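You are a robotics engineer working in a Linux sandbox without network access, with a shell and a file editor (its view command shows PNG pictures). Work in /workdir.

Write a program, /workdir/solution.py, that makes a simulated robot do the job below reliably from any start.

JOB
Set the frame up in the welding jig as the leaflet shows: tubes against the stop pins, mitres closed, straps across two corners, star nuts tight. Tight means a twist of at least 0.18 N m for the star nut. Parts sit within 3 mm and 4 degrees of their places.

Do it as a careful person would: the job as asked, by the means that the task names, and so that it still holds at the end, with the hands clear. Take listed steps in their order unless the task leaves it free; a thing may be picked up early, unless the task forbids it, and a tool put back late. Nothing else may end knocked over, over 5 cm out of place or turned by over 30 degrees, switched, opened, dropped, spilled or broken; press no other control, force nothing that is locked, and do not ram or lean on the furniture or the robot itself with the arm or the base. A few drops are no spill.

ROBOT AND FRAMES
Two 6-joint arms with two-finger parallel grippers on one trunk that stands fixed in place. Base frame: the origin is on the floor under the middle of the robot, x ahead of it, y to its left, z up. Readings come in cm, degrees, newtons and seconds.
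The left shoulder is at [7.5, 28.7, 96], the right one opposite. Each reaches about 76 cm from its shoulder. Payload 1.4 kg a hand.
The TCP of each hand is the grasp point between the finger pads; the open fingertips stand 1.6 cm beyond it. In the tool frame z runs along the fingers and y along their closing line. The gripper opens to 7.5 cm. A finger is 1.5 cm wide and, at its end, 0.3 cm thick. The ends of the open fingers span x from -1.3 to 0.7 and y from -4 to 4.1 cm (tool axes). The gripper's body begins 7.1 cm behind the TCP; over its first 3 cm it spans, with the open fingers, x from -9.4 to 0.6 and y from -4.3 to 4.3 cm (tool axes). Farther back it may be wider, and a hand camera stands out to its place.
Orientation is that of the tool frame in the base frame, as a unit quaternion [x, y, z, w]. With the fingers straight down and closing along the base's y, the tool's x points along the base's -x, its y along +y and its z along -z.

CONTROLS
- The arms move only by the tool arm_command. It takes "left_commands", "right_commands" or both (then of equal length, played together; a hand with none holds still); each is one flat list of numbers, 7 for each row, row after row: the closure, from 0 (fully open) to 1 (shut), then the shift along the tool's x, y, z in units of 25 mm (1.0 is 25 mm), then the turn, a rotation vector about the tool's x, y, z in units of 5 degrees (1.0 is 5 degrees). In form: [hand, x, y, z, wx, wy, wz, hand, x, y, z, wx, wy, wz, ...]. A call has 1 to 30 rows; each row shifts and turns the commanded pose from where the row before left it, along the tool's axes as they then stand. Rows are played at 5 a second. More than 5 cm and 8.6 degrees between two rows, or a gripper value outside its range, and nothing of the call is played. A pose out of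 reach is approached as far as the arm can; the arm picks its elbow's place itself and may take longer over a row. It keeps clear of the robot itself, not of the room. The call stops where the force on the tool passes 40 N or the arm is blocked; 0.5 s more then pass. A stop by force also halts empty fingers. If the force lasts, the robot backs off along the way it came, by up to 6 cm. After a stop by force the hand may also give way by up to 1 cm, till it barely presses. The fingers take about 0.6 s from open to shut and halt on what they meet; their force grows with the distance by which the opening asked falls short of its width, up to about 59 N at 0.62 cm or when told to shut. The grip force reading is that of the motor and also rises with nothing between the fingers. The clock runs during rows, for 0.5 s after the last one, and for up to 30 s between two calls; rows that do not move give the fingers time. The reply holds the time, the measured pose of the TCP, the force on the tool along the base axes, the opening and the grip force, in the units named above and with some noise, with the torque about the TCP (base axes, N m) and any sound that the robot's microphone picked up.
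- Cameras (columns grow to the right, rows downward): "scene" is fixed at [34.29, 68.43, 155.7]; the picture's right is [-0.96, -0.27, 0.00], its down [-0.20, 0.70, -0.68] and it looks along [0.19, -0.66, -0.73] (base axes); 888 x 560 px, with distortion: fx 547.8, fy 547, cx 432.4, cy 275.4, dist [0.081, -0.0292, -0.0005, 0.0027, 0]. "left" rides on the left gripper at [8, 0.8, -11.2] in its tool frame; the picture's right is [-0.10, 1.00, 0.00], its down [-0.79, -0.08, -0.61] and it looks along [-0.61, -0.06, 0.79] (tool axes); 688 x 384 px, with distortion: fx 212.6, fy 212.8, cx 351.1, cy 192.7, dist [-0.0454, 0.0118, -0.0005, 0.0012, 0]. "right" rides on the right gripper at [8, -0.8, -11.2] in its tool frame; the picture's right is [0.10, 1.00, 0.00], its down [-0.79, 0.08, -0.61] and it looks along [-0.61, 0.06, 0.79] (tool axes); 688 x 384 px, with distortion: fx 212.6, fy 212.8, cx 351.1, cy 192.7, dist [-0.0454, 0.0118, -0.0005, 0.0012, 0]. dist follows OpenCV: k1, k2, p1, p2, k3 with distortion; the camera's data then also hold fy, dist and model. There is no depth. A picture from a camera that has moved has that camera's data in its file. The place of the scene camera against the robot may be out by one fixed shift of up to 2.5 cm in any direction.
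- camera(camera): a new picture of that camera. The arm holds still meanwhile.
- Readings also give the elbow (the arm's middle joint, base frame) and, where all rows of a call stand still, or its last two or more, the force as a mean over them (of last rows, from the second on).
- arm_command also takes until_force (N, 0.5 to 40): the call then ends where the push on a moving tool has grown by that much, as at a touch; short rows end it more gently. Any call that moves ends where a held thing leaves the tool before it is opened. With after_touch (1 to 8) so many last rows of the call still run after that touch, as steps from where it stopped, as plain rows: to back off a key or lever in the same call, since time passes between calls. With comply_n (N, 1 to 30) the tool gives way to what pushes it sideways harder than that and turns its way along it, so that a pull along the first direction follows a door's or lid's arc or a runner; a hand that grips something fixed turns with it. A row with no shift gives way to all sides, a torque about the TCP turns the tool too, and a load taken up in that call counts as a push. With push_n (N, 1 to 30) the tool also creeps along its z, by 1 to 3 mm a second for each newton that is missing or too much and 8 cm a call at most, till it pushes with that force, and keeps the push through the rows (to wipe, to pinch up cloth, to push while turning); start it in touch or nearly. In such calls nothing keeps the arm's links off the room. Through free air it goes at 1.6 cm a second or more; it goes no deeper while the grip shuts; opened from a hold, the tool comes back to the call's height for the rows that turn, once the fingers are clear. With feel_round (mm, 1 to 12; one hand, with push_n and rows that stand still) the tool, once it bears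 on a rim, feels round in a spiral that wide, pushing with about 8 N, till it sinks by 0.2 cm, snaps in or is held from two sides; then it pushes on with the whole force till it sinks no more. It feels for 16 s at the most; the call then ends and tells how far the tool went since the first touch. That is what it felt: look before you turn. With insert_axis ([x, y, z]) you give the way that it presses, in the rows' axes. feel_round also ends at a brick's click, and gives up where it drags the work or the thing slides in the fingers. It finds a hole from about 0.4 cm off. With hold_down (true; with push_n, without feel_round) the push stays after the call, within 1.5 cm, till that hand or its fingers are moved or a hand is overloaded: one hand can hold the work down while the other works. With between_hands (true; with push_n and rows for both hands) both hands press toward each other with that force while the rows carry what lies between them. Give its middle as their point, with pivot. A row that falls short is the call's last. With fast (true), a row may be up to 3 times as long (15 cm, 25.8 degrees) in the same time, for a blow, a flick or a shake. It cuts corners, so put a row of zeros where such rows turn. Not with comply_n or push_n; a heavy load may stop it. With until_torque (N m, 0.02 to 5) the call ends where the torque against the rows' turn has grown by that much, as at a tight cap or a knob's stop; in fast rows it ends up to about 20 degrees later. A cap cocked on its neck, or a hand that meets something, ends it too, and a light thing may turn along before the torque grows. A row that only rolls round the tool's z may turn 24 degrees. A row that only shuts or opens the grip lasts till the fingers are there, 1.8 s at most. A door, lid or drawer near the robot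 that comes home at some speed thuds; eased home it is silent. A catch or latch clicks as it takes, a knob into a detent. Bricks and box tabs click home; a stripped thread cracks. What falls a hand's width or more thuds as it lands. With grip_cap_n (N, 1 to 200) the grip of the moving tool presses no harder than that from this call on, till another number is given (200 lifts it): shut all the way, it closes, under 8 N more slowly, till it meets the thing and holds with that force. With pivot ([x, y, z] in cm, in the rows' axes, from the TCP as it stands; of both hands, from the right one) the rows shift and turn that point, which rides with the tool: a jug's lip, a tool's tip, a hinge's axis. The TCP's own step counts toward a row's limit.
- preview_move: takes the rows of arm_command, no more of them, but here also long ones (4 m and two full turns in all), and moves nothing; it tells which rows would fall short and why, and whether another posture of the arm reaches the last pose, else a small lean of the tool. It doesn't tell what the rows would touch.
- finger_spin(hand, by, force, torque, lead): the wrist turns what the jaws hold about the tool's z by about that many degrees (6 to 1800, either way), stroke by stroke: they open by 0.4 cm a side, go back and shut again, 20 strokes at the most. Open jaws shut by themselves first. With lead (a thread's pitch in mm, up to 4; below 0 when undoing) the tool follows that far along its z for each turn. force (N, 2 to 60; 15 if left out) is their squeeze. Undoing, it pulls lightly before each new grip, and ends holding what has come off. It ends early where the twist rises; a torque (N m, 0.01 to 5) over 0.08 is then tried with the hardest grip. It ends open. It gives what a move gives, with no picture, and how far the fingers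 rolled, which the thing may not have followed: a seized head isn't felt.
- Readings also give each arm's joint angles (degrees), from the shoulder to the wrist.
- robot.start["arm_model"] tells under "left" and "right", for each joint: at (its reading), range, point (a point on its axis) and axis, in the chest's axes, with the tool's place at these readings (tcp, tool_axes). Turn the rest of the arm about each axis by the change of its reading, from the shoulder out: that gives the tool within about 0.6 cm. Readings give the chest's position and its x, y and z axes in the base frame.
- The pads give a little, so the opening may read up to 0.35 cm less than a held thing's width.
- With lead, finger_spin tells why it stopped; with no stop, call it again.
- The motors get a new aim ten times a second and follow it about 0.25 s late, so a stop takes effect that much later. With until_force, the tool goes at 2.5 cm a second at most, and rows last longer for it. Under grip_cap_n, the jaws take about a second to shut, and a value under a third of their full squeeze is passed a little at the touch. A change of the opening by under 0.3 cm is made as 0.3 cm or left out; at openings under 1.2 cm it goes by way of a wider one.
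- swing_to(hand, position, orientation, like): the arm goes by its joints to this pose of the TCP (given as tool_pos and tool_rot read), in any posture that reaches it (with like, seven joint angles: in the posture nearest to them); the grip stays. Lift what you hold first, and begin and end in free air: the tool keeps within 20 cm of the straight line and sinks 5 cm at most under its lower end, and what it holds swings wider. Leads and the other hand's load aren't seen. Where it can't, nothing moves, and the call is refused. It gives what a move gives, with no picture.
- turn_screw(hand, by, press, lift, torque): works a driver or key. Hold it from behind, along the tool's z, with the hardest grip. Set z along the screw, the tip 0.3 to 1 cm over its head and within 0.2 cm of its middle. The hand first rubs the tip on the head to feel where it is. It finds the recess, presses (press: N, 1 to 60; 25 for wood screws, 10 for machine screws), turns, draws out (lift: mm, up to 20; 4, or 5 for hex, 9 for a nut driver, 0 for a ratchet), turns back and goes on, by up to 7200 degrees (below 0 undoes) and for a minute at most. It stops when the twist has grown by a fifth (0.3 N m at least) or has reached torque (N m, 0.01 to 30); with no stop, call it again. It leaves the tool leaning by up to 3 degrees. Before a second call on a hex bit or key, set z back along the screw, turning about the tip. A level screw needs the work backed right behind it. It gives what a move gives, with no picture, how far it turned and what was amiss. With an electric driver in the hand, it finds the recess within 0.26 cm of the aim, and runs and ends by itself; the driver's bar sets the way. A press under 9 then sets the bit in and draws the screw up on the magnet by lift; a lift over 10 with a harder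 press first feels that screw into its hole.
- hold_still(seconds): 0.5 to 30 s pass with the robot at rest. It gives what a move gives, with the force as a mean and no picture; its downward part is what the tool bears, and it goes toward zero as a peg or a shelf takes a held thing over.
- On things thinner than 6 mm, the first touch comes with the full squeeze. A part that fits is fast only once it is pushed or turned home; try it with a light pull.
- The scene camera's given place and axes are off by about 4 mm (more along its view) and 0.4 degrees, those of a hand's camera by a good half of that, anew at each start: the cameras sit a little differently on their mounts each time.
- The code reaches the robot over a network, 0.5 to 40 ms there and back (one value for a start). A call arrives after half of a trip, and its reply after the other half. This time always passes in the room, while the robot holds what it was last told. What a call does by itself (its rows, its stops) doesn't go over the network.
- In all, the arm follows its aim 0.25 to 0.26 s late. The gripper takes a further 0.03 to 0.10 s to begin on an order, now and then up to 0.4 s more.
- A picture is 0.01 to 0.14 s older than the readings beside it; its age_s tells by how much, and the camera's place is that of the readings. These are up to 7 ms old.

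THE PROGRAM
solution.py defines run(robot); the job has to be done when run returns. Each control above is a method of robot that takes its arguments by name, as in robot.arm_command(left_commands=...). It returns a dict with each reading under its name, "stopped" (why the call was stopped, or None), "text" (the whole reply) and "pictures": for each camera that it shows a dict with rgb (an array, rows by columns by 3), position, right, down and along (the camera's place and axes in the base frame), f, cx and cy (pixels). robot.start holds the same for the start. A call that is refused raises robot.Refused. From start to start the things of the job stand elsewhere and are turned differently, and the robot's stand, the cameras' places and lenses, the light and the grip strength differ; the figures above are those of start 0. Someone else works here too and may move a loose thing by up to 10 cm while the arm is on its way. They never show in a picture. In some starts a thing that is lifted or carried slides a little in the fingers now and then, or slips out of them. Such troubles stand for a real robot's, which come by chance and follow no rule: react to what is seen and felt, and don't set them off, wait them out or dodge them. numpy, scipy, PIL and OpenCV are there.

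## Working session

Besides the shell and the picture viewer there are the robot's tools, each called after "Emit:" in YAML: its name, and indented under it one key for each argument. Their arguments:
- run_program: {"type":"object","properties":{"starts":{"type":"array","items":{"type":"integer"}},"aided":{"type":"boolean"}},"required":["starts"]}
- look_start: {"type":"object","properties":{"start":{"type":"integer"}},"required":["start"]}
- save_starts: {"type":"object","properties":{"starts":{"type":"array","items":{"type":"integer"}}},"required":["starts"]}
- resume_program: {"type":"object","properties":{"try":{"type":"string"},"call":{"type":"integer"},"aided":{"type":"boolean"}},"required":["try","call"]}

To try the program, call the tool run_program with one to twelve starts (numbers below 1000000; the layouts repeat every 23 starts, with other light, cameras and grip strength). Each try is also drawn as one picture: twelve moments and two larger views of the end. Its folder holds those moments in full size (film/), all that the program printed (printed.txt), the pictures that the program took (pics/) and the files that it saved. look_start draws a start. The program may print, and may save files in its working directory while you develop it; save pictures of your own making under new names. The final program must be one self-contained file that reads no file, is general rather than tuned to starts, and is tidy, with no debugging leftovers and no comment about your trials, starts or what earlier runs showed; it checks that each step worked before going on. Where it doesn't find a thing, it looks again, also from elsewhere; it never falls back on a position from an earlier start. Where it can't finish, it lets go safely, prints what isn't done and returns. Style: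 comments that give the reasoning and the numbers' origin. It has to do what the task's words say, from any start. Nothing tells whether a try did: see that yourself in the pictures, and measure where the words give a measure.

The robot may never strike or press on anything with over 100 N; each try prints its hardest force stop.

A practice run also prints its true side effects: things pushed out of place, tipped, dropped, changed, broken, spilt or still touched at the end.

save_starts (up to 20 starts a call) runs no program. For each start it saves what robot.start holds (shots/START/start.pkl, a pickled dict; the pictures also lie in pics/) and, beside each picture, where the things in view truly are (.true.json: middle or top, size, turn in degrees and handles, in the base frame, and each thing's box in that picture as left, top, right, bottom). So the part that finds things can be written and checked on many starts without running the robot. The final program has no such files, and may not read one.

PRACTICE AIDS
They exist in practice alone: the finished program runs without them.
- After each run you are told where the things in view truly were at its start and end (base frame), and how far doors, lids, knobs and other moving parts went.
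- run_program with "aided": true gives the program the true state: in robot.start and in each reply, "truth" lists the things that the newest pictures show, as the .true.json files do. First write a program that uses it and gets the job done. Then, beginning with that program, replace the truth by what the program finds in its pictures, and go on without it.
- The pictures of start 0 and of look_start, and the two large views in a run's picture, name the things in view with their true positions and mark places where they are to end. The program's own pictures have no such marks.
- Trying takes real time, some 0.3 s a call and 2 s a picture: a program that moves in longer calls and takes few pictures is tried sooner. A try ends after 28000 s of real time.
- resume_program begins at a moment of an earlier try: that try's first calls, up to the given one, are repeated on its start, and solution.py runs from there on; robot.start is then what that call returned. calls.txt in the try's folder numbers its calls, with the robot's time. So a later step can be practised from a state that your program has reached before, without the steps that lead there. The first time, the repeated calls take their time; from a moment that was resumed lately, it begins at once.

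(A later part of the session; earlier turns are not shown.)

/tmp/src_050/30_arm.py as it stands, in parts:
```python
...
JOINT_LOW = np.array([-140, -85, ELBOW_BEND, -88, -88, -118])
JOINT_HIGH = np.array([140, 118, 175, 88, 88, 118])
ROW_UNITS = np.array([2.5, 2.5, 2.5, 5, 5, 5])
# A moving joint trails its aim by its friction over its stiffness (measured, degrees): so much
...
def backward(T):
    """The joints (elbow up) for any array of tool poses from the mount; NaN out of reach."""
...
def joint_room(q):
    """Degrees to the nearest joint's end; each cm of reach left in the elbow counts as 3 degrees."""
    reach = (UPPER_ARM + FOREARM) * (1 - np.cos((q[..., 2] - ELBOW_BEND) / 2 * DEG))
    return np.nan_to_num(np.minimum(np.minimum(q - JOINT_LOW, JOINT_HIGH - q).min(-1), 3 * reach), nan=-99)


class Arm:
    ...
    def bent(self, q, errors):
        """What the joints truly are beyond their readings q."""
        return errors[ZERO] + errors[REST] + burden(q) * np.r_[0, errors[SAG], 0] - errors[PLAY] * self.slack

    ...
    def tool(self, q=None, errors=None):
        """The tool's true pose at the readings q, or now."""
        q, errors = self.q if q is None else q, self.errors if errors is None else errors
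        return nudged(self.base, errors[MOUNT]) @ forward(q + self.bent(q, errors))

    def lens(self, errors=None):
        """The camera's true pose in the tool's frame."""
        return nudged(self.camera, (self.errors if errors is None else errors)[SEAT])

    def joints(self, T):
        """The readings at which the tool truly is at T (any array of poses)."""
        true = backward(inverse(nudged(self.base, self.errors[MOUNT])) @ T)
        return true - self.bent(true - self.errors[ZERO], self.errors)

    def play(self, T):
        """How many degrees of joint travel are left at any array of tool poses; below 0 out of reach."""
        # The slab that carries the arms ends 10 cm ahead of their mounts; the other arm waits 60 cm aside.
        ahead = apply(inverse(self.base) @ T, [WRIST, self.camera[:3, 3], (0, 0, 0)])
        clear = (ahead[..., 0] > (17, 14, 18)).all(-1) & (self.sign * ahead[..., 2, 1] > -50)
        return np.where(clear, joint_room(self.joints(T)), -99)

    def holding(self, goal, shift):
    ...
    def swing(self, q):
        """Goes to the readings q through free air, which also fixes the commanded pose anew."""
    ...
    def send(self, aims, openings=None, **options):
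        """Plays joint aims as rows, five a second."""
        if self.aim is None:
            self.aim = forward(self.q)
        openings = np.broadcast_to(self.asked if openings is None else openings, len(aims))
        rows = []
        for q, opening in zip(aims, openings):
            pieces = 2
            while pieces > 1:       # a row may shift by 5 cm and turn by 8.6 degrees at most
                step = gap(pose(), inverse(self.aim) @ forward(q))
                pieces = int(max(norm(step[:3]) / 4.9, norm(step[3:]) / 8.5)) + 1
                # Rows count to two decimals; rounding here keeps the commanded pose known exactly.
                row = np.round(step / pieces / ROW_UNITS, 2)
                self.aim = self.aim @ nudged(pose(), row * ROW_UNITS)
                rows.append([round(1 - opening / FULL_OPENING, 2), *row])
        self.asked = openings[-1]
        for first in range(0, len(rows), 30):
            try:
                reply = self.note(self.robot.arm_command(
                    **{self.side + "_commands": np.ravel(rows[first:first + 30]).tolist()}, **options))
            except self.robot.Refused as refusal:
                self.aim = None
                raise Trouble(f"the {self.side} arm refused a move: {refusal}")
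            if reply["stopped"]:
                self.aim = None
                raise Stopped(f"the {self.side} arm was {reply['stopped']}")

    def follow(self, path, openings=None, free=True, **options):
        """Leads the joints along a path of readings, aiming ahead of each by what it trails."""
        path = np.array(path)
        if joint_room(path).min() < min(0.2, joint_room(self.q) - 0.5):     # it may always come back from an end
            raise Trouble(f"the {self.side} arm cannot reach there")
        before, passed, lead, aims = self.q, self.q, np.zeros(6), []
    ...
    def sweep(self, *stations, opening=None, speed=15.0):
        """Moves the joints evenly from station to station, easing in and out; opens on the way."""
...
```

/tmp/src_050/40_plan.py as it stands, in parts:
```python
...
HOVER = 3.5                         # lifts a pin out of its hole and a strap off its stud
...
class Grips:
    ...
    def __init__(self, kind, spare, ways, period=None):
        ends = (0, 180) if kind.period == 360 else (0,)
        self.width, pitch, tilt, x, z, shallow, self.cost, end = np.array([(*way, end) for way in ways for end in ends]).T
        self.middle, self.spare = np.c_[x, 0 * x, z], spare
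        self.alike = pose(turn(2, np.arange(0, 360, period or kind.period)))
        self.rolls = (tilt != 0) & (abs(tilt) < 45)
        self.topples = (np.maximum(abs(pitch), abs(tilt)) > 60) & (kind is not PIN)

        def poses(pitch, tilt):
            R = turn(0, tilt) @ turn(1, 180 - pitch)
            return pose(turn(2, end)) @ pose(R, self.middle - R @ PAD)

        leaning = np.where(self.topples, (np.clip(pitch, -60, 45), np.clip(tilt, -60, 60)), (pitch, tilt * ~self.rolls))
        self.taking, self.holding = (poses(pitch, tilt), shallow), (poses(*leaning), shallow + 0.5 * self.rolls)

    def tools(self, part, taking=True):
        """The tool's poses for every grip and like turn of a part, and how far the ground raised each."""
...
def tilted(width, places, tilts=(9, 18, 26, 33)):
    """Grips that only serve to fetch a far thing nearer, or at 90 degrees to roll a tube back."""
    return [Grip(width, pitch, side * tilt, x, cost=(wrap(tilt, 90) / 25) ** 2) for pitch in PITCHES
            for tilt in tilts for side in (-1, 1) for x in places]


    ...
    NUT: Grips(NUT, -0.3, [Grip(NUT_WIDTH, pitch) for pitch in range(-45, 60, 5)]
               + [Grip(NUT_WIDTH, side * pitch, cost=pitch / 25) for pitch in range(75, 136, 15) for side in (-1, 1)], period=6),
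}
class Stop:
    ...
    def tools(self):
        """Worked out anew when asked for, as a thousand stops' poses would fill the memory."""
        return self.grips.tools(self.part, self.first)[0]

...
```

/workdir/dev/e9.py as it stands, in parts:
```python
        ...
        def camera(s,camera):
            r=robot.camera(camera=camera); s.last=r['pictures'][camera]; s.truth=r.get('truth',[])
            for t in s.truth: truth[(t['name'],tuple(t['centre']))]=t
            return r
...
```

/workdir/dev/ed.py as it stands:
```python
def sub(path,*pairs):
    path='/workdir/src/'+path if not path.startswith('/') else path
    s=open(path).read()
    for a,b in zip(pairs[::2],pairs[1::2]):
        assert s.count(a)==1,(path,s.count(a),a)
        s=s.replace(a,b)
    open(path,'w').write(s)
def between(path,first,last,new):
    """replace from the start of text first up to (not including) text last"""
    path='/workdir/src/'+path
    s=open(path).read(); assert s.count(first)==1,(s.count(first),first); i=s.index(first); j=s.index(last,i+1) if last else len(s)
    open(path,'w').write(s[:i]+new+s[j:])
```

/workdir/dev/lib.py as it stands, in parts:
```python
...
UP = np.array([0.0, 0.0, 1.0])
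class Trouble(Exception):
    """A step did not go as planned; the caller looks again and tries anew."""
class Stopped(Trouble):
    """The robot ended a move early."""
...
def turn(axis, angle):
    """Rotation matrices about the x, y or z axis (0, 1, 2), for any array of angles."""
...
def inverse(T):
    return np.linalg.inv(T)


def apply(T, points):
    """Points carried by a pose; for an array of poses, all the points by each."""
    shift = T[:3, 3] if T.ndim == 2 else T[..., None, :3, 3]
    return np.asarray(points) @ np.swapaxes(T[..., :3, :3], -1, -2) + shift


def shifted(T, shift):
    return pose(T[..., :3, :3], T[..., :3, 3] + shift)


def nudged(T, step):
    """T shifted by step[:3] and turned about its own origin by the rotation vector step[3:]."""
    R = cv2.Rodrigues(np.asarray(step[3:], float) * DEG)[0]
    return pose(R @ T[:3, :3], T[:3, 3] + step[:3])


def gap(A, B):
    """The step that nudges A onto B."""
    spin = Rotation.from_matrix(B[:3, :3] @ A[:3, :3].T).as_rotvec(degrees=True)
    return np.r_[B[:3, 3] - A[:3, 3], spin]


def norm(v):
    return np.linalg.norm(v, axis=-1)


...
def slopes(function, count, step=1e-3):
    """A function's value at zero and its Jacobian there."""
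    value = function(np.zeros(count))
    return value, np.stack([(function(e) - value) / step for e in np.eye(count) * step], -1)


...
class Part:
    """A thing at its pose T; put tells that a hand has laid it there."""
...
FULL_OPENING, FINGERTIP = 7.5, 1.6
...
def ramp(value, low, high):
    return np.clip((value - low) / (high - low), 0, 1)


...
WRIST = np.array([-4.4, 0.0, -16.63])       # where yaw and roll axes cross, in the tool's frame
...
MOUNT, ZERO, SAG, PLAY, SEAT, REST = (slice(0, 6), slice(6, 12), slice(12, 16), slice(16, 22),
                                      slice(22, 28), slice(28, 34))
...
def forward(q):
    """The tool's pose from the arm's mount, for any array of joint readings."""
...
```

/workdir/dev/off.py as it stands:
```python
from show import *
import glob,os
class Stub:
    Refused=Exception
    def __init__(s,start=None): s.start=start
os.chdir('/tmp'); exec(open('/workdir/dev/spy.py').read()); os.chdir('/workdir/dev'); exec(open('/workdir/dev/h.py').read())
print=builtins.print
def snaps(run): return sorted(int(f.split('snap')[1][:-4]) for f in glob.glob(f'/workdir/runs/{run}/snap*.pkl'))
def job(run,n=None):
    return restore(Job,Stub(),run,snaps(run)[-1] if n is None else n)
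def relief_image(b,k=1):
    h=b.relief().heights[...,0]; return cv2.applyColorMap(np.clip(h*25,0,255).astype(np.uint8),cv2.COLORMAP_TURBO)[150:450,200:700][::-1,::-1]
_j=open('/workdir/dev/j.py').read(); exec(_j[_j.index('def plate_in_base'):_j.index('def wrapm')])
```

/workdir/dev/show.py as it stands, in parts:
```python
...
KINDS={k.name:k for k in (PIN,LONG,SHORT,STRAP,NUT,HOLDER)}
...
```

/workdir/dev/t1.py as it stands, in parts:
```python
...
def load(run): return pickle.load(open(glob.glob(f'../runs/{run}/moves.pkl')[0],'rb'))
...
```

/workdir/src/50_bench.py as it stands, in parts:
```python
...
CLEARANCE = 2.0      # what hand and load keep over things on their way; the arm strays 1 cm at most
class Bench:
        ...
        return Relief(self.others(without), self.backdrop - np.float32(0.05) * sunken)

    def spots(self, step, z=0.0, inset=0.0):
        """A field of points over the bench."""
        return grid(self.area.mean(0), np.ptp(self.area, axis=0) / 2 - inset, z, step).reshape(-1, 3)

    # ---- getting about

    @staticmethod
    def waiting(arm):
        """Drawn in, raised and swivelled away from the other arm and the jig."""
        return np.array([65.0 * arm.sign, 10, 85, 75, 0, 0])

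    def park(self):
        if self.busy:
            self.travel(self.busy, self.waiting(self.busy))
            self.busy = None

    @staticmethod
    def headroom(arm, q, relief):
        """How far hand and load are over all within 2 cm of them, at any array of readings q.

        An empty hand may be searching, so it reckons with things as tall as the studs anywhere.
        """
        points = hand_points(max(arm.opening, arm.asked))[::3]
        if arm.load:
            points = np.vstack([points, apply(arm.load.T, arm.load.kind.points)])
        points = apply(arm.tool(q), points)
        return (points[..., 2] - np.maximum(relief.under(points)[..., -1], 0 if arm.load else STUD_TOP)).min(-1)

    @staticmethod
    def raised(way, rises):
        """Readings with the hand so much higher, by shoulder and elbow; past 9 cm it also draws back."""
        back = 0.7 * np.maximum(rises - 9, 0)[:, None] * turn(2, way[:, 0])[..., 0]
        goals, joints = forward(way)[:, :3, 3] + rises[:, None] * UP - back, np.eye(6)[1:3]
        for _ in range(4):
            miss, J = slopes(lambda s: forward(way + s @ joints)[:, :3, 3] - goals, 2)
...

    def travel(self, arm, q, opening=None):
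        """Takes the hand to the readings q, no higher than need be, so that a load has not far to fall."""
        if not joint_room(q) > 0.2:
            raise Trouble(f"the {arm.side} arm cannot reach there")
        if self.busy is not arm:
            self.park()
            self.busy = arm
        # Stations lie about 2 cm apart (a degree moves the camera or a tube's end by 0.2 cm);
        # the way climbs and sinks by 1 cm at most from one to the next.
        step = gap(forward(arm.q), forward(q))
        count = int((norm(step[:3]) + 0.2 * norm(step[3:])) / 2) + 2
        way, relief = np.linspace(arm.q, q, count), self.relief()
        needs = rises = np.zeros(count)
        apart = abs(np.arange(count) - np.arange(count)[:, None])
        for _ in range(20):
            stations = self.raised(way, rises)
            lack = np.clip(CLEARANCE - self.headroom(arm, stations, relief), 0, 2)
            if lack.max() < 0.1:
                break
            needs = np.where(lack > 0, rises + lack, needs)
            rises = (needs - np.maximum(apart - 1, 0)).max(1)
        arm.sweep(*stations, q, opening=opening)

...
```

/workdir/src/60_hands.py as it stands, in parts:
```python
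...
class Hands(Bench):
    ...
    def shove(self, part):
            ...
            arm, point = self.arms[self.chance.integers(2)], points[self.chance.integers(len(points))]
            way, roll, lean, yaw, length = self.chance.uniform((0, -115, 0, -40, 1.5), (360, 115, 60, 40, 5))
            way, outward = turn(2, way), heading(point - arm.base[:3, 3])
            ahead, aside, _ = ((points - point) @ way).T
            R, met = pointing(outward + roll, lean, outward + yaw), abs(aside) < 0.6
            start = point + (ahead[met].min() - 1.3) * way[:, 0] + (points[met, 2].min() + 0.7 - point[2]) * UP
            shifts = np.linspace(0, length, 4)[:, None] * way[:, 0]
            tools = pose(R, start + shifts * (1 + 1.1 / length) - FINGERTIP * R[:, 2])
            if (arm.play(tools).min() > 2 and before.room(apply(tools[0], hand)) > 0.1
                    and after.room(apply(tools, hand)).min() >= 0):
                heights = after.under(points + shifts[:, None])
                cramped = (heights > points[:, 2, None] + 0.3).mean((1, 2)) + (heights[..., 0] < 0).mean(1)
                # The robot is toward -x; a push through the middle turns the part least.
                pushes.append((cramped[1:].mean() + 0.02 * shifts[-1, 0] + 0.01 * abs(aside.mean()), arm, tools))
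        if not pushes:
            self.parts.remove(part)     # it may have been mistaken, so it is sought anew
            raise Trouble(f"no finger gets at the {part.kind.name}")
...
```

```bash
cd /workdir/dev; python3 - <<'E'
from off import *
import pickle,glob
b=job('050_start130')
for a in b.arms: print(a.errors[MOUNT])
for run,n in (('050_start130',270),('050_start128',197),('049_start106',587),('048_start101',257)):
  M=pickle.load(open(f'/workdir/runs/{run}/moves.pkl','rb'))
  for m in M:
    if m['n']==n:
        a=b.arms[m['side']=='right']; print(run,m['side'],m['load'] and m['load'][0],len(m['path']),'miss',m['q']-m['path'][-1])
        for q in m['path'][::max(len(m['path'])//7,1)]:
            T=a.mount@forward(q); print('   ',q.round(),T[:3,3].round(),'cam',apply(T,(8,0,-11.2)).round(),'wrist',apply(T,WRIST).round())
E
grep -a -n "\[2[5-7][0-9] " ../runs/050_start130/dbg.txt | cut -c1-200 | head; for f in ../runs/048_start1*; do python3 - $f <<'E'
import sys,pickle,glob,numpy as np
np.set_printoptions(precision=1,suppress=True)
d=pickle.load(open(sorted(glob.glob(sys.argv[1]+'/snap*.pkl'))[-1],'rb')); print([a['errors'][:6] for a in d['arms']])
E
done
```

```text
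[-2.03 -3.15  0.01 -0.   -1.04  4.37]
[ 3.12 -2.18 -0.05 -0.22 -0.68  3.27]
050_start130 left None 44 miss [ -48.52  -65.02   17.13   20.66  -80.86 -176.4 ]
    [ -40.  -54.  160.   46.  -25. -115.] [23. 20. 90.] cam [15. 12. 98.] wrist [ 13.  24. 104.]
    [-35. -46. 158.  43. -16. -90.] [21. 20. 88.] cam [12. 13. 96.] wrist [ 15.  24. 104.]
    [-28. -35. 157.  39.  -4. -54.] [19. 20. 86.] cam [ 9. 18. 95.] wrist [ 18.  24. 103.]
    [-20. -44. 162.  34.   9. -12.] [19. 21. 86.] cam [ 8. 26. 92.] wrist [ 17.  26. 102.]
    [-12. -44. 164.  28.  24.  31.] [22. 22. 86.] cam [13. 32. 90.] wrist [ 17.  28. 102.]
    [ -4. -33. 163.  23.  38.  73.] [25. 22. 86.] cam [22. 35. 88.] wrist [ 20.  29. 100.]
    [ -2.  -8. 155.  22.  41.  82.] [26. 22. 82.] cam [25. 35. 85.] wrist [24. 29. 98.]
    [ -2.   6. 150.  22.  41.  82.] [26. 22. 79.] cam [25. 35. 83.] wrist [26. 29. 95.]
050_start128 left None 46 miss [-0.11 -0.1   0.23  0.1  -0.36 -0.18]
    [-25.  14. 133.  29.   1.  65.] [32. 22. 80.] cam [31. 31. 91.] wrist [31. 19. 97.]
    [-25.  -4. 139.  29.   1.  64.] [31. 22. 85.] cam [29. 32. 95.] wrist [ 27.  20. 102.]
    [-22.  -6. 141.  29.   0.  36.] [29. 23. 85.] cam [22. 31. 94.] wrist [ 27.  22. 102.]
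    [-18.  -8. 142.  29.   0.   2.] [28. 23. 85.] cam [17. 27. 94.] wrist [ 27.  23. 102.]
    [-14. -10. 143.  29.   0. -33.] [28. 22. 85.] cam [17. 20. 94.] wrist [ 27.  25. 102.]
    [-11.  -9. 144.  30.   0. -66.] [29. 22. 86.] cam [22. 16. 95.] wrist [ 27.  26. 102.]
    [ -7.  -8. 144.  30.   0. -95.] [31. 22. 86.] cam [28. 15. 97.] wrist [ 27.  27. 102.]
    [ -7.   9. 138.  30.   0. -97.] [31. 22. 81.] cam [31. 14. 92.] wrist [31. 27. 97.]
049_start106 left None 29 miss [ 0.06  0.32 -0.15  0.03 -0.04  0.09]
    [-50.   0. 149. -16.  16.   8.] [25.  1. 85.] cam [20. 14. 87.] wrist [22. 11. 99.]
    [-48.  -1. 146.  -9.  14.  -2.] [25.  2. 86.] cam [18. 13. 88.] wrist [ 23.  11. 101.]
    [-46.   1. 139.   3.  12. -19.] [26.  3. 87.] cam [17. 12. 91.] wrist [ 25.  11. 102.]
    [-42.   5. 131.  17.   9. -37.] [27.  4. 87.] cam [17.  9. 94.] wrist [ 28.  10. 103.]
    [-39.  10. 122.  30.   6. -55.] [29.  5. 87.] cam [19.  6. 97.] wrist [ 30.  10. 103.]
    [-36.  12. 115.  43.   3. -73.] [30.  6. 89.] cam [22.  3. 99.] wrist [ 32.  11. 105.]
    [-34.  13. 109.  54.   1. -86.] [31.  8. 90.] cam [ 26.   2. 101.] wrist [ 33.  12. 106.]
    [-33.  14. 107.  57.  -0. -91.] [32.  8. 90.] cam [ 27.   2. 101.] wrist [ 33.  12. 107.]
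048_start101 left None 45 miss [-0.18 -0.25  0.27  0.29 -0.26 -0.13]
    [-14.  14. 137.  26.   9. -99.] [31. 17. 80.] cam [30. 11. 92.] wrist [31. 24. 96.]
    [-15.  -2. 143.  26.   9. -95.] [30. 17. 85.] cam [27. 11. 97.] wrist [ 28.  24. 100.]
    [-17.  -3. 142.  26.   8. -66.] [28. 16. 85.] cam [21. 13. 96.] wrist [ 28.  23. 101.]
    [-20.  -5. 141.  27.   8. -32.] [27. 17. 85.] cam [17. 18. 94.] wrist [ 28.  22. 102.]
    [-23.  -4. 140.  28.   8.   3.] [27. 19. 85.] cam [18. 25. 93.] wrist [ 28.  21. 102.]
    [-26.  -2. 137.  29.   8.  37.] [29. 19. 85.] cam [24. 29. 93.] wrist [ 28.  19. 102.]
    [-28.   1. 135.  30.   8.  66.] [31. 18. 85.] cam [30. 29. 94.] wrist [ 28.  18. 102.]
    [-28.  18. 129.  30.   8.  67.] [31. 18. 79.] cam [32. 28. 89.] wrist [31. 16. 96.]
140:LEG [256 458s cpu30] L short tube p10 t0 [-14.64  -4.57   1.  ] lean10 j27 r2.2 [  0.   -10.25   3.6 ] lean10 j51 r1.0 right tube
143:RECOVER [259 465s cpu30]
146:   picked out; missing [] [268 472s cpu31]
148:LEG [268 472s cpu31] L short tube p40 t0 [-14.65  -4.55   1.  ] lean40 j23 r2.2 [  0.   -10.25   3.6 ] lean40 j38 r1.0 right tube
151:RECOVER [271 476s cpu31]
[array([ 0.3,  5.1, -0. ,  0.2, -1. , -4.8]), array([ 2.3,  1.2, -0.1, -0.8, -0.7, -0.6])]
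[array([-0.8, -5.5, -0.5,  0.3, -1.8,  4.8]), array([ 2.6, -2.6, -0.1, -0.1, -0.7,  3.2])]
[array([ 0.9, -1.7, -0.3,  0.1, -1.4,  0.5]), array([-4.5, -0.3,  0.2, -0.6, -0.4, -3.9])]
[array([-1.1,  0.6,  0.2,  0. , -1.3,  0.8]), array([ 1. , -2.9,  0.1, -0.2, -0.8,  2.2])]
[array([ 0.2, -3.2, -0.1,  0.2, -1.2,  2.3]), array([ 1.7,  3.2, -0.4, -0.2, -0.5,  0.3])]
[array([-2.8,  0.4, -0.1,  0.2, -0.8, -2.4]), array([ 3.2,  2.1, -0.6, -0.2, -0.4,  1.6])]
[array([-4.6,  0.9,  0.4, -0.1, -0.7,  0.4]), array([-0.6, -1.9,  0.1, -0.3, -0.8,  1.4])]
[array([-0.8, -4.1,  0.1,  0.3, -1.3,  4.6]), array([-1.5,  0.3,  0.1, -0.3, -0.5, -2.2])]
```

```bash
cd /workdir/dev; python3 - <<'E'
from off import *
import pickle,glob
tot=0
for f in sorted(glob.glob('/workdir/runs/0[345][0-9]*/moves.pkl'))[-70:]:
    M=pickle.load(open(f,'rb')); tot+=len(M)
    bad=[m for m in M if m['free'] and abs(m['q']-m['path'][-1]).max()>2.5]
    for m in bad[:4]: print(f.split('/')[-2],m['n'],m['side'],len(m['path']),'q0',m['q0'].round(),'goal',m['path'][-1].round(),'miss',(m['q']-m['path'][-1]).round(),'min sh',m['path'][:,1].min().round(),'F',m['F'])
print(tot)
M=pickle.load(open('/workdir/runs/050_start130/moves.pkl','rb'))
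for m in M:
    if 255<=m['n']<=275: print(m['n'],m['side'],len(m['path']),m['q0'].round(),m['path'][-1].round(),m['q'].round())
E
```

```text
036_start28 626 left 3 q0 [-35.  63.  38.  79. -24. -80.] goal [-35.  64.  29.  86. -24. -80.] miss [-0.  2. -4.  2. -0. -1.] min sh 63.0 F [1.4, -0.8, 1.3]
036_start29 76 left 4 q0 [-33.  70.  49.  32. -12.  78.] goal [-33.  67.  47.  37. -12.  79.] miss [ 0.  3. -1.  2.  2. -0.] min sh 67.0 F [-2.3, 1.0, 0.8]
036_start29 78 left 43 q0 [-32.  70.  46.  39. -10.  79.] goal [ -9.  55.  52.  53.  24. -97.] miss [ 0.  4. -3.  3.  0.  1.] min sh 55.0 F [-1.4, 0.3, -0.9]
036_start29 447 left 22 q0 [45.  5. 92. 75.  0. -0.] goal [-20.  53.  44.  81.   6. -99.] miss [-0. -2.  3. -1. -0. -0.] min sh 6.0 F [-2.5, 0.2, 0.0]
036_start33 1114 left 15 q0 [ 26.  60.  55.  37. -14. 100.] goal [ -7.  60.  46.  42. -24.  46.] miss [ 0.  1. -4.  2. -0.  0.] min sh 58.0 F [-0.2, -0.5, -0.7]
036_start35 224 left 4 q0 [ 4. 53. 45. 71. -4. 49.] goal [ 4. 57. 29. 83. -4. 49.] miss [-0.  1. -3.  2.  0. -0.] min sh 53.0 F [-3.9, 0.4, -0.1]
038_start46 648 right 4 q0 [  29.   66.   40.   47.   11. -105.] goal [  29.   66.   30.   55.   11. -105.] miss [-0.  2. -3.  2. -0.  0.] min sh 66.0 F [-1.6, -1.7, -0.2]
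038_start46 673 right 4 q0 [ 12.  63.  42.  59. -10. 101.] goal [ 12.  64.  31.  68. -10. 101.] miss [ 0.  1. -3.  2. -0.  0.] min sh 63.0 F [1.8, 0.7, 0.0]
038_start55 177 left 58 q0 [ -4.  16. 133.  32.  -6.  91.] goal [ 33.  43. 110.  53.  31. -44.] miss [-16. -57.  34. -10. -17.  63.] min sh -40.0 F [-0.4, 3.1, -0.1]
038_start55 180 left 25 q0 [ 17. -14. 144.  43.  14.  19.] goal [ 34.  42. 113.  51.  32. -46.] miss [-12. -22.  10.  -3. -11.  24.] min sh -12.0 F [1.7, 0.3, 0.2]
038_start55 181 left 11 q0 [ 22.  20. 123.  48.  21. -23.] goal [ 34.  42. 113.  51.  32. -46.] miss [-7. -9.  2.  0. -5. 12.] min sh 22.0 F [1.4, 0.4, -0.4]
038_start55 182 left 6 q0 [ 27.  33. 115.  51.  26. -35.] goal [ 34.  42. 113.  51.  32. -46.] miss [-3. -4.  1.  0. -3.  6.] min sh 34.0 F [0.2, -0.1, -0.3]
039_start64 428 left 29 q0 [-23.  35.  88.  57.  -1.  58.] goal [-32.  61.  40.  77. -11. -83.] miss [ 0.  1. -3.  2.  0. -0.] min sh 35.0 F [-3.2, 1.4, -0.7]
040_start67 294 left 4 q0 [-52.  72.  33.  70.  -0.  41.] goal [-52.  73.  38.  63.  -0.  42.] miss [ 0.  0. -3.  2.  0.  0.] min sh 72.0 F [0.4, -0.6, -0.2]
040_start72 456 left 28 q0 [-22.  38.  83.  60.   2.  55.] goal [-30.  63.  37.  80.  -8. -83.] miss [ 0.  2. -4.  2. -0. -1.] min sh 39.0 F [-2.6, 2.3, -0.3]
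040_start76 720 left 1 q0 [-22.  68.  31.  84. -23. -83.] goal [-22.  68.  28.  86. -23. -83.] miss [ 0. -1.  3. -1. -0.  0.] min sh 68.0 F [-2.8, 1.9, -0.1]
043_start68 544 left 25 q0 [-21.  50.  62.  69.  -0.  54.] goal [-36.  65.  35.  69. -34. -68.] miss [-0.  2. -4.  2.  0. -1.] min sh 50.0 F [-3.8, 3.9, 0.0]
043_start76 557 left 39 q0 [-31.  41. 100.  54. -16.  57.] goal [ -4.  72.  33.  78.  20. -95.] miss [-0.  1. -4.  3.  0. -0.] min sh 36.0 F [2.2, -1.0, -1.4]
043_start76 823 left 13 q0 [  3.  45.  72.  68.   1. -81.] goal [-22.  67.  30.  84. -24. -82.] miss [ 0.  4. -5.  4. -0. -1.] min sh 46.0 F [2.8, -0.6, 0.3]
043_start76 836 left 39 q0 [-33.  45.  72.  58.  -3.  95.] goal [-22.  67.  30.  84. -24. -82.] miss [-0.  2. -3.  1.  0.  0.] min sh 45.0 F [2.7, -1.3, 0.1]
043_start76 883 left 25 q0 [-15.  63.  45.  71.  26.  79.] goal [-22.  66.  40.  76. -24. -82.] miss [-0. -1.  3. -2. -0.  0.] min sh 48.0 F [1.5, -0.6, 0.0]
043_start91 641 left 26 q0 [-21.  50.  63.  69.  -0.  60.] goal [-36.  65.  35.  69. -34. -68.] miss [ 0.  2. -4.  2.  0. -1.] min sh 50.0 F [2.2, -0.9, 0.5]
043_start99 609 left 3 q0 [ -4.  72.  35.  75.  21. -95.] goal [ -4.  74.  37.  72.  20. -95.] miss [-0.  2. -4.  4. -0. -0.] min sh 73.0 F [1.1, 0.8, -2.7]
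043_start99 857 left 13 q0 [  3.  46.  70.  68.   1. -69.] goal [-22.  67.  30.  84. -24. -82.] miss [ 0.  4. -7.  4. -0. -1.] min sh 47.0 F [1.7, -1.2, 0.2]
048_start122 311 left 26 q0 [65. 10. 85. 75.  0. -0.] goal [ -3.  70.  38.  75.  21. -95.] miss [-0. -1.  3. -1.  0. -0.] min sh 11.0 F [-0.4, -0.8, 0.7]
049_start109 53 right 4 q0 [ 41.  54.  58.  52.  -3. -20.] goal [ 41.  53.  52.  59.  -3. -20.] miss [ 0.  0. -3.  1.  0.  0.] min sh 53.0 F [2.0, 2.4, 0.5]
050_start124 420 left 4 q0 [-30.  70.  36.  76.   6. -84.] goal [-30.  71.  24.  85.   6. -84.] miss [ 0.  1. -4.  2. -0.  0.] min sh 70.0 F [0.4, -0.1, -0.2]
050_start125 756 right 31 q0 [-65.  10.  85.  75.  -0.  -0.] goal [ -7.  -4. 160.  -4. -19. -33.] miss [ -1. -30.  10.   1.   0.   1.] min sh -34.0 F [1.0, -0.8, 0.6]
050_start125 758 right 5 q0 [ -8. -34. 169.  -3. -19. -32.] goal [ -7.  -4. 160.  -4. -19. -33.] miss [ -0. -14.   4.   2.   3.   1.] min sh -29.0 F [-1.3, 3.2, 20.6]
050_start125 759 right 2 q0 [ -7. -17. 163.  -1. -17. -32.] goal [ -7.  -4. 160.  -4. -19. -33.] miss [ 0. -7.  1.  4.  4.  1.] min sh -10.0 F [-0.7, 3.7, 29.2]
050_start125 778 right 4 q0 [-20.   8. 164. -17. -27.  41.] goal [-20.  -5. 161.  -1. -27.  41.] miss [-0. -7. -3. 12.  0. -0.] min sh -5.0 F [-0.1, 0.2, -0.5]
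050_start129 1175 right 4 q0 [ -1.  51.  47.  77.  -0. -24.] goal [ -1.  54.  34.  87.  -0. -24.] miss [-0.  1. -3.  1. -0.  0.] min sh 51.0 F [1.9, 0.5, -0.4]
050_start130 200 left 50 q0 [ -13.    4.  147.   29.    0. -108.] goal [-24.   8. 144.  28.   1.  61.] miss [  6. -42.  15.   0.   1. -88.] min sh -34.0 F [0.9, -0.5, 0.7]
050_start130 203 left 25 q0 [-18. -34. 159.  28.   2. -27.] goal [-25.   9. 143.  28.   1.  61.] miss [ 12. -39.  18.  -7.   7. -80.] min sh -33.0 F [0.6, -0.4, 0.6]
050_start130 205 left 24 q0 [-13. -30. 161.  21.   8. -19.] goal [-25.   9. 143.  28.   1.  61.] miss [ 11. -16.   8.  -8.  13. -33.] min sh -29.0 F [1.2, 0.8, 0.1]
050_start130 206 left 12 q0 [-14.  -7. 151.  20.  14.  28.] goal [-25.   9. 143.  28.   1.  61.] miss [  6.  -7.   2.  -2.   8. -15.] min sh -6.0 F [0.3, 0.2, 0.6]
25418
255 left 4 [ -12.   14.  150.   16.    1. -107.] [ -12.    5.  148.   27.    1. -107.] [ -13.    5.  147.   27.    1. -107.]
258 left 50 [ -13.    5.  147.   27.    1. -107.] [-21.   5. 146.  26.  10.  64.] [-17. -36. 161.  26.   5. -26.]
260 left 1 [-17. -36. 161.  26.   5. -26.] [-17. -36. 161.  26.   5. -26.] [-29. -53. 163.  36. -13. -81.]
262 left 4 [-29. -54. 163.  36. -13. -81.] [-29. -54. 155.  45. -13. -81.] [ -42.  -55.  160.   47.  -26. -118.]
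263 left 17 [ -42.  -55.  160.   47.  -26. -118.] [-17.   6. 122.  50.   0. -44.] [ -41.  -55.  160.   47.  -26. -118.]
265 left 18 [ -41.  -55.  160.   47.  -26. -118.] [-11.   7. 126.  40.   0. -21.] [ -41.  -55.  160.   47.  -26. -118.]
267 left 19 [ -41.  -55.  160.   47.  -26. -118.] [-13.   6. 121.  49.  -1. -20.] [ -41.  -55.  160.   47.  -26. -118.]
270 left 44 [ -41.  -55.  160.   47.  -26. -118.] [ -2.   6. 150.  22.  41.  82.] [-50. -59. 167.  43. -40. -94.]
272 left 1 [-50. -59. 167.  43. -40. -94.] [-50. -59. 167.  43. -40. -94.] [-50. -59. 167.  43. -40. -94.]
274 left 4 [-50. -59. 167.  43. -40. -93.] [-50. -59. 160.  50. -40. -93.] [-50. -59. 160.  50. -40. -93.]
275 left 19 [-50. -59. 160.  50. -40. -93.] [-15.   9. 107.  63.   2. -24.] [-15.   8. 108.  62.   2. -24.]
```

```bash
cd /workdir/dev; cat > /tmp/e.py <<'E'
import sys; sys.path.insert(0,'/workdir/dev')
from ed import *
sub('30_arm.py','''        return nudged(self.base, errors[MOUNT]) @ forward(q + self.bent(q, errors))
''','''        return nudged(self.base, errors[MOUNT]) @ forward(q + self.bent(q, errors))

    def from_mount(self, T):
        return inverse(nudged(self.base, self.errors[MOUNT])) @ T
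''','backward(inverse(nudged(self.base, self.errors[MOUNT])) @ T)','backward(self.from_mount(T))',
'''        # The slab that carries the arms ends 10 cm ahead of their mounts; the other arm waits 60 cm aside.
        ahead = apply(inverse(self.base) @ T, [WRIST, self.camera[:3, 3], (0, 0, 0)])
        clear = (ahead[..., 0] > (17, 14, 18)).all(-1) & (self.sign * ahead[..., 2, 1] > -50)
        return np.where(clear, joint_room(self.joints(T)), -99)
''','''        bulges = apply(self.from_mount(T), BULGES)
        clear = (bulges[..., 0] > AHEAD).all(-1) & (self.sign * bulges[..., 0, 1] > -50)     # the other arm is 60 cm aside
        return np.where(clear, joint_room(self.joints(T)), -99)

    def trunk_room(self, q):
        """How much farther from the robot than need be the hand is at any array of readings; over the mount it is free."""
        bulges = apply(self.from_mount(self.tool(q)), BULGES)
        return np.maximum(bulges[..., 0] - AHEAD, bulges[..., 2] - 2).min(-1)
''','''ROW_UNITS = np''','''# The slab that carries the arms ends 10 cm ahead of their mounts.  So the TCP, the wrist, the
# camera and the gripper's far corners stay so far ahead of a mount: that, their bulk and 1 to 2 cm.
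BULGES, AHEAD = np.array([(0, 0, 0), WRIST, (8, 0, -11.2), (-10.2, -5, -8), (-10.2, 5, -8)]), (18, 16, 14, 12, 12)
ROW_UNITS = np''',
'''        rows = []
        for q, opening''','''        rows, poses = [], []
        for q, opening''','''                rows.append([round(1 - opening / FULL_OPENING, 2), *row])
''','''                rows.append([round(1 - opening / FULL_OPENING, 2), *row])
                poses.append(self.aim)
''','''                raise Stopped(f"the {self.side} arm was {reply['stopped']}")
''','''                raise Stopped(f"the {self.side} arm was {reply['stopped']}")
            # A miss beyond what the soft joints give means that the robot has held the arm off itself.
            miss = gap(forward(self.q), poses[:first + 30][-1])
            if norm(miss[:3]) > 6 or norm(miss[3:]) > 30:
                self.swing(self.q)
                raise Trouble(f"the {self.side} arm fell short")
''')
between('50_bench.py','''    @staticmethod
    def raised(''','    def travel','''    @staticmethod
    def raised(way, rises, outward):
        """Readings with the hand so much higher and farther out, by shoulder and elbow.

        A folded arm's wrist keeps the hand's slant; a stretched arm draws back once it rises past 9 cm.
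        """
        folded = ramp(way[:, 2], 100, 130)
        outward = outward - 0.7 * np.maximum(rises - 9, 0) * (1 - folded)
        goals = forward(way)[:, :3, 3] + rises[:, None] * UP + outward[:, None] * turn(2, way[:, 0])[..., 0]

        def moved(steps):
            return way + steps @ np.eye(6)[1:3] - np.outer(folded * steps.sum(-1), np.eye(6)[3])

        for _ in range(4):
            miss, J = slopes(lambda s: forward(moved(s))[:, :3, 3] - goals, 2)
            across = J.swapaxes(1, 2)
            steps = np.linalg.solve(across @ J + 1e-3 * np.eye(2), across @ miss[..., None])[..., 0]
            way = np.clip(moved(-steps), JOINT_LOW + 1, JOINT_HIGH - 1)
        return way

''')
between('50_bench.py','''        # the way climbs and sinks''','        arm.sweep(*stations','''        # the way rises, and bulges out from the robot, by 1 cm at most from one to the next.
        step = gap(forward(arm.q), forward(q))
        count = int((norm(step[:3]) + 0.2 * norm(step[3:])) / 2) + 2
        way, relief = np.linspace(arm.q, q, count), self.relief()
        needs = shifts = np.zeros((2, count))
        apart = abs(np.arange(count) - np.arange(count)[:, None])
        for _ in range(20):
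            stations = self.raised(way, *shifts)
            lack = np.clip([CLEARANCE - self.headroom(arm, stations, relief), -arm.trunk_room(stations)], 0, 2)
            if lack.max() < 0.1:
                break
            needs = np.where(lack > 0, shifts + lack, needs)
            shifts = (needs[:, None] - np.maximum(apart - 1, 0)).max(-1)
''')
sub('40_plan.py','np.clip(pitch, -60, 45)','np.clip(pitch, -35, 45)','for pitch in range(75, 136, 15) for side in (-1, 1)], period=6)','for side in (-1, 1)\n                  for pitch in (75, 90, 105, 115, 125, 130, 135)], period=6)')
sub('60_hands.py','''            if (arm.play(tools).min() > 2 and before''','''            if (arm.play([*tools, shifted(tools[0], HOVER * UP)]).min() > 2 and before''')
E
python3 /tmp/e.py; cd ..; dev/build.sh dev/h.py dev/j.py; cd dev; cat > y8.py <<'E'
# replay all travels of logged runs through the new planner: how near / how different
from off import *
import pickle,sys,lib
for run in sys.argv[1:]:
    M=pickle.load(open(f'/workdir/runs/{run}/moves.pkl','rb')); ns=snaps(run); res=[]; last=None
    for m in M:
        if len(m['path'])>12 and m['free'] and m['n']>ns[0]:
            n=max(k for k in ns if k<m['n'])
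            if n!=last: b=job(run,n); last=n
            a=b.arms[m['side']=='right']; a.q=m['q0']; b.busy=a; a.load=m['load'] and Part(KINDS[m['load'][0]],m['load'][1])
            parts=b.parts
            if a.load: 
                p=min((p for p in parts if p.kind is a.load.kind),key=lambda p:norm(p.place-(a.tool()@a.load.T)[:3,3]),default=None); b.parts=[q for q in parts if q is not p]
            got=[]; a.sweep=lambda *s,**k:got.append(np.array(s))
            try: b.travel(a,m['path'][-1])
            except Trouble: b.parts=parts; continue
            s=got[0]; rel=b.relief(); T=a.tool(s); b.parts=parts
            res.append((a.trunk_room(s[:-1]).min(),a.trunk_room(m['path']).min(),b.headroom(a,s[:-1],rel).min() if not a.load else 2,s[:,1].min(),m['path'][:,1].min(),norm(T[0,:2,3]-a.tool()[:2,3]),norm(T[-1,:2,3]-T[-2,:2,3]),s[:,2].max()))
    r=np.array(res); print(run,len(r),'trunk new/old',r[:,:2].min(0).round(1),'head',r[:,2].min().round(1),'shoulder new/old',r[:,3:5].min(0).round(),'end shifts',r[:,5:7].max(0).round(1),'elbow',r[:,7].max().round(),flush=True)
E
(python3 y8.py 050_start130 050_start128 048_start101 048_start103 > /tmp/a.txt & python3 y8.py 050_start125 049_start106 048_start102 048_start122 >/tmp/b.txt; wait); cat /tmp/a.txt /tmp/b.txt
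```

```text
050_start130 206 trunk new/old [-0.1 -7.8] head 1.9 shoulder new/old [-29. -57.] end shifts [15.3  8.9] elbow 152.0
050_start128 298 trunk new/old [-0.1 -4.1] head 1.9 shoulder new/old [-14. -19.] end shifts [1.7 3.3] elbow 152.0
048_start101 71 trunk new/old [ 0.  -3.1] head 1.9 shoulder new/old [ 7. -5.] end shifts [0.1 0.1] elbow 137.0
048_start103 62 trunk new/old [-0.1 -1. ] head 1.9 shoulder new/old [-16. -25.] end shifts [0.3 0.7] elbow 158.0
050_start125 242 trunk new/old [-0.1 -3.8] head 1.9 shoulder new/old [-36. -40.] end shifts [2.6 2.3] elbow 171.0
049_start106 111 trunk new/old [-0.1 -4.6] head 1.9 shoulder new/old [ -5. -16.] end shifts [3.5 2.6] elbow 151.0
048_start102 75 trunk new/old [ 0.6 -0.1] head 1.9 shoulder new/old [ 5. -5.] end shifts [0.2 0.2] elbow 135.0
048_start122 79 trunk new/old [0.4 0.7] head 1.9 shoulder new/old [10. 10.] end shifts [0.1 0.1] elbow 136.0
```

```bash
cd /workdir && wc -l src/*.py && ls runs | tail -30 && cat dev/build.sh && cat dev/r5.py
```

```text
   116 src/00_head.py
   148 src/10_parts.py
    54 src/15_hand.py
   224 src/20_view.py
   333 src/25_find.py
   303 src/30_arm.py
   203 src/40_plan.py
   241 src/50_bench.py
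   284 src/60_hands.py
   294 src/70_job.py
    10 src/90_run.py
  2210 total
043_start91
043_start93
043_start98
043_start99
044_start91
045_start100
046_start99
047_start100
048_start101
048_start102
048_start103
048_start114
048_start116
048_start121
048_start122
048_start123
049_start104
049_start105
049_start106
049_start107
049_start108
049_start109
050_start124
050_start125
050_start126
050_start127
050_start128
050_start129
050_start130
050_start131
#!/bin/bash
# build.sh [main-file]: library + spy + given main (or the real one, without the debug lines)
cd /workdir
if [ -n "$1" ]; then cat src/[0-8]*.py dev/spy.py "$@" > solution.py; else cat src/*.py | grep -v '#DBG$' > solution.py; fi
cat src/[0-8]*.py > dev/lib.py
python3 -m py_compile solution.py
from off import *
import sys,time
def tele(b,leg,place):
    start,which,grip,end=leg; start.part.T=end.part.T.copy(); b.log.append(('LR'[which]+start.part.kind.name[:2].replace('st',{'stop pin':'p','strap':'s','star nut':'n'}.get(start.part.kind.name,'')))+('' if place else str(end.part.place[:2].round().astype(int).tolist()).replace(' ',''))+(f'!{min(s.room[grip,s.cost[which,grip].argmin()] for s in (start,end))}' if min(s.room[grip,s.cost[which,grip].argmin()] for s in (start,end))<.2 else ''))
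Job.carry=tele; Job.check_jig=lambda b:None; Job.tighten=lambda b,p:setattr(p,'tight',True)
def shove(b,p): b.log.append('SHOVE '+p.kind.name); raise Trouble
Job.shove=shove
for run in sys.argv[1:]:
    run=run.split('/')[-1]
    try: b=job(run,snaps(run)[0])
    except Exception as e: print(run,e); continue
    b.area=np.array([(-24.0, -58.0), (32.0, 64.0)]); b.find_bounds(loadlog(run,lambda n:n<=snaps(run)[0])); b.log=[]; t=time.time()
    try:
        while b.advance(): pass
    except Trouble: pass
    print(run[9:],int(run[9:])%23,b.area.ravel()[[0,3]],len(b.log),' '.join(x for x in b.log if len(x)>3),round(time.time()-t))
```

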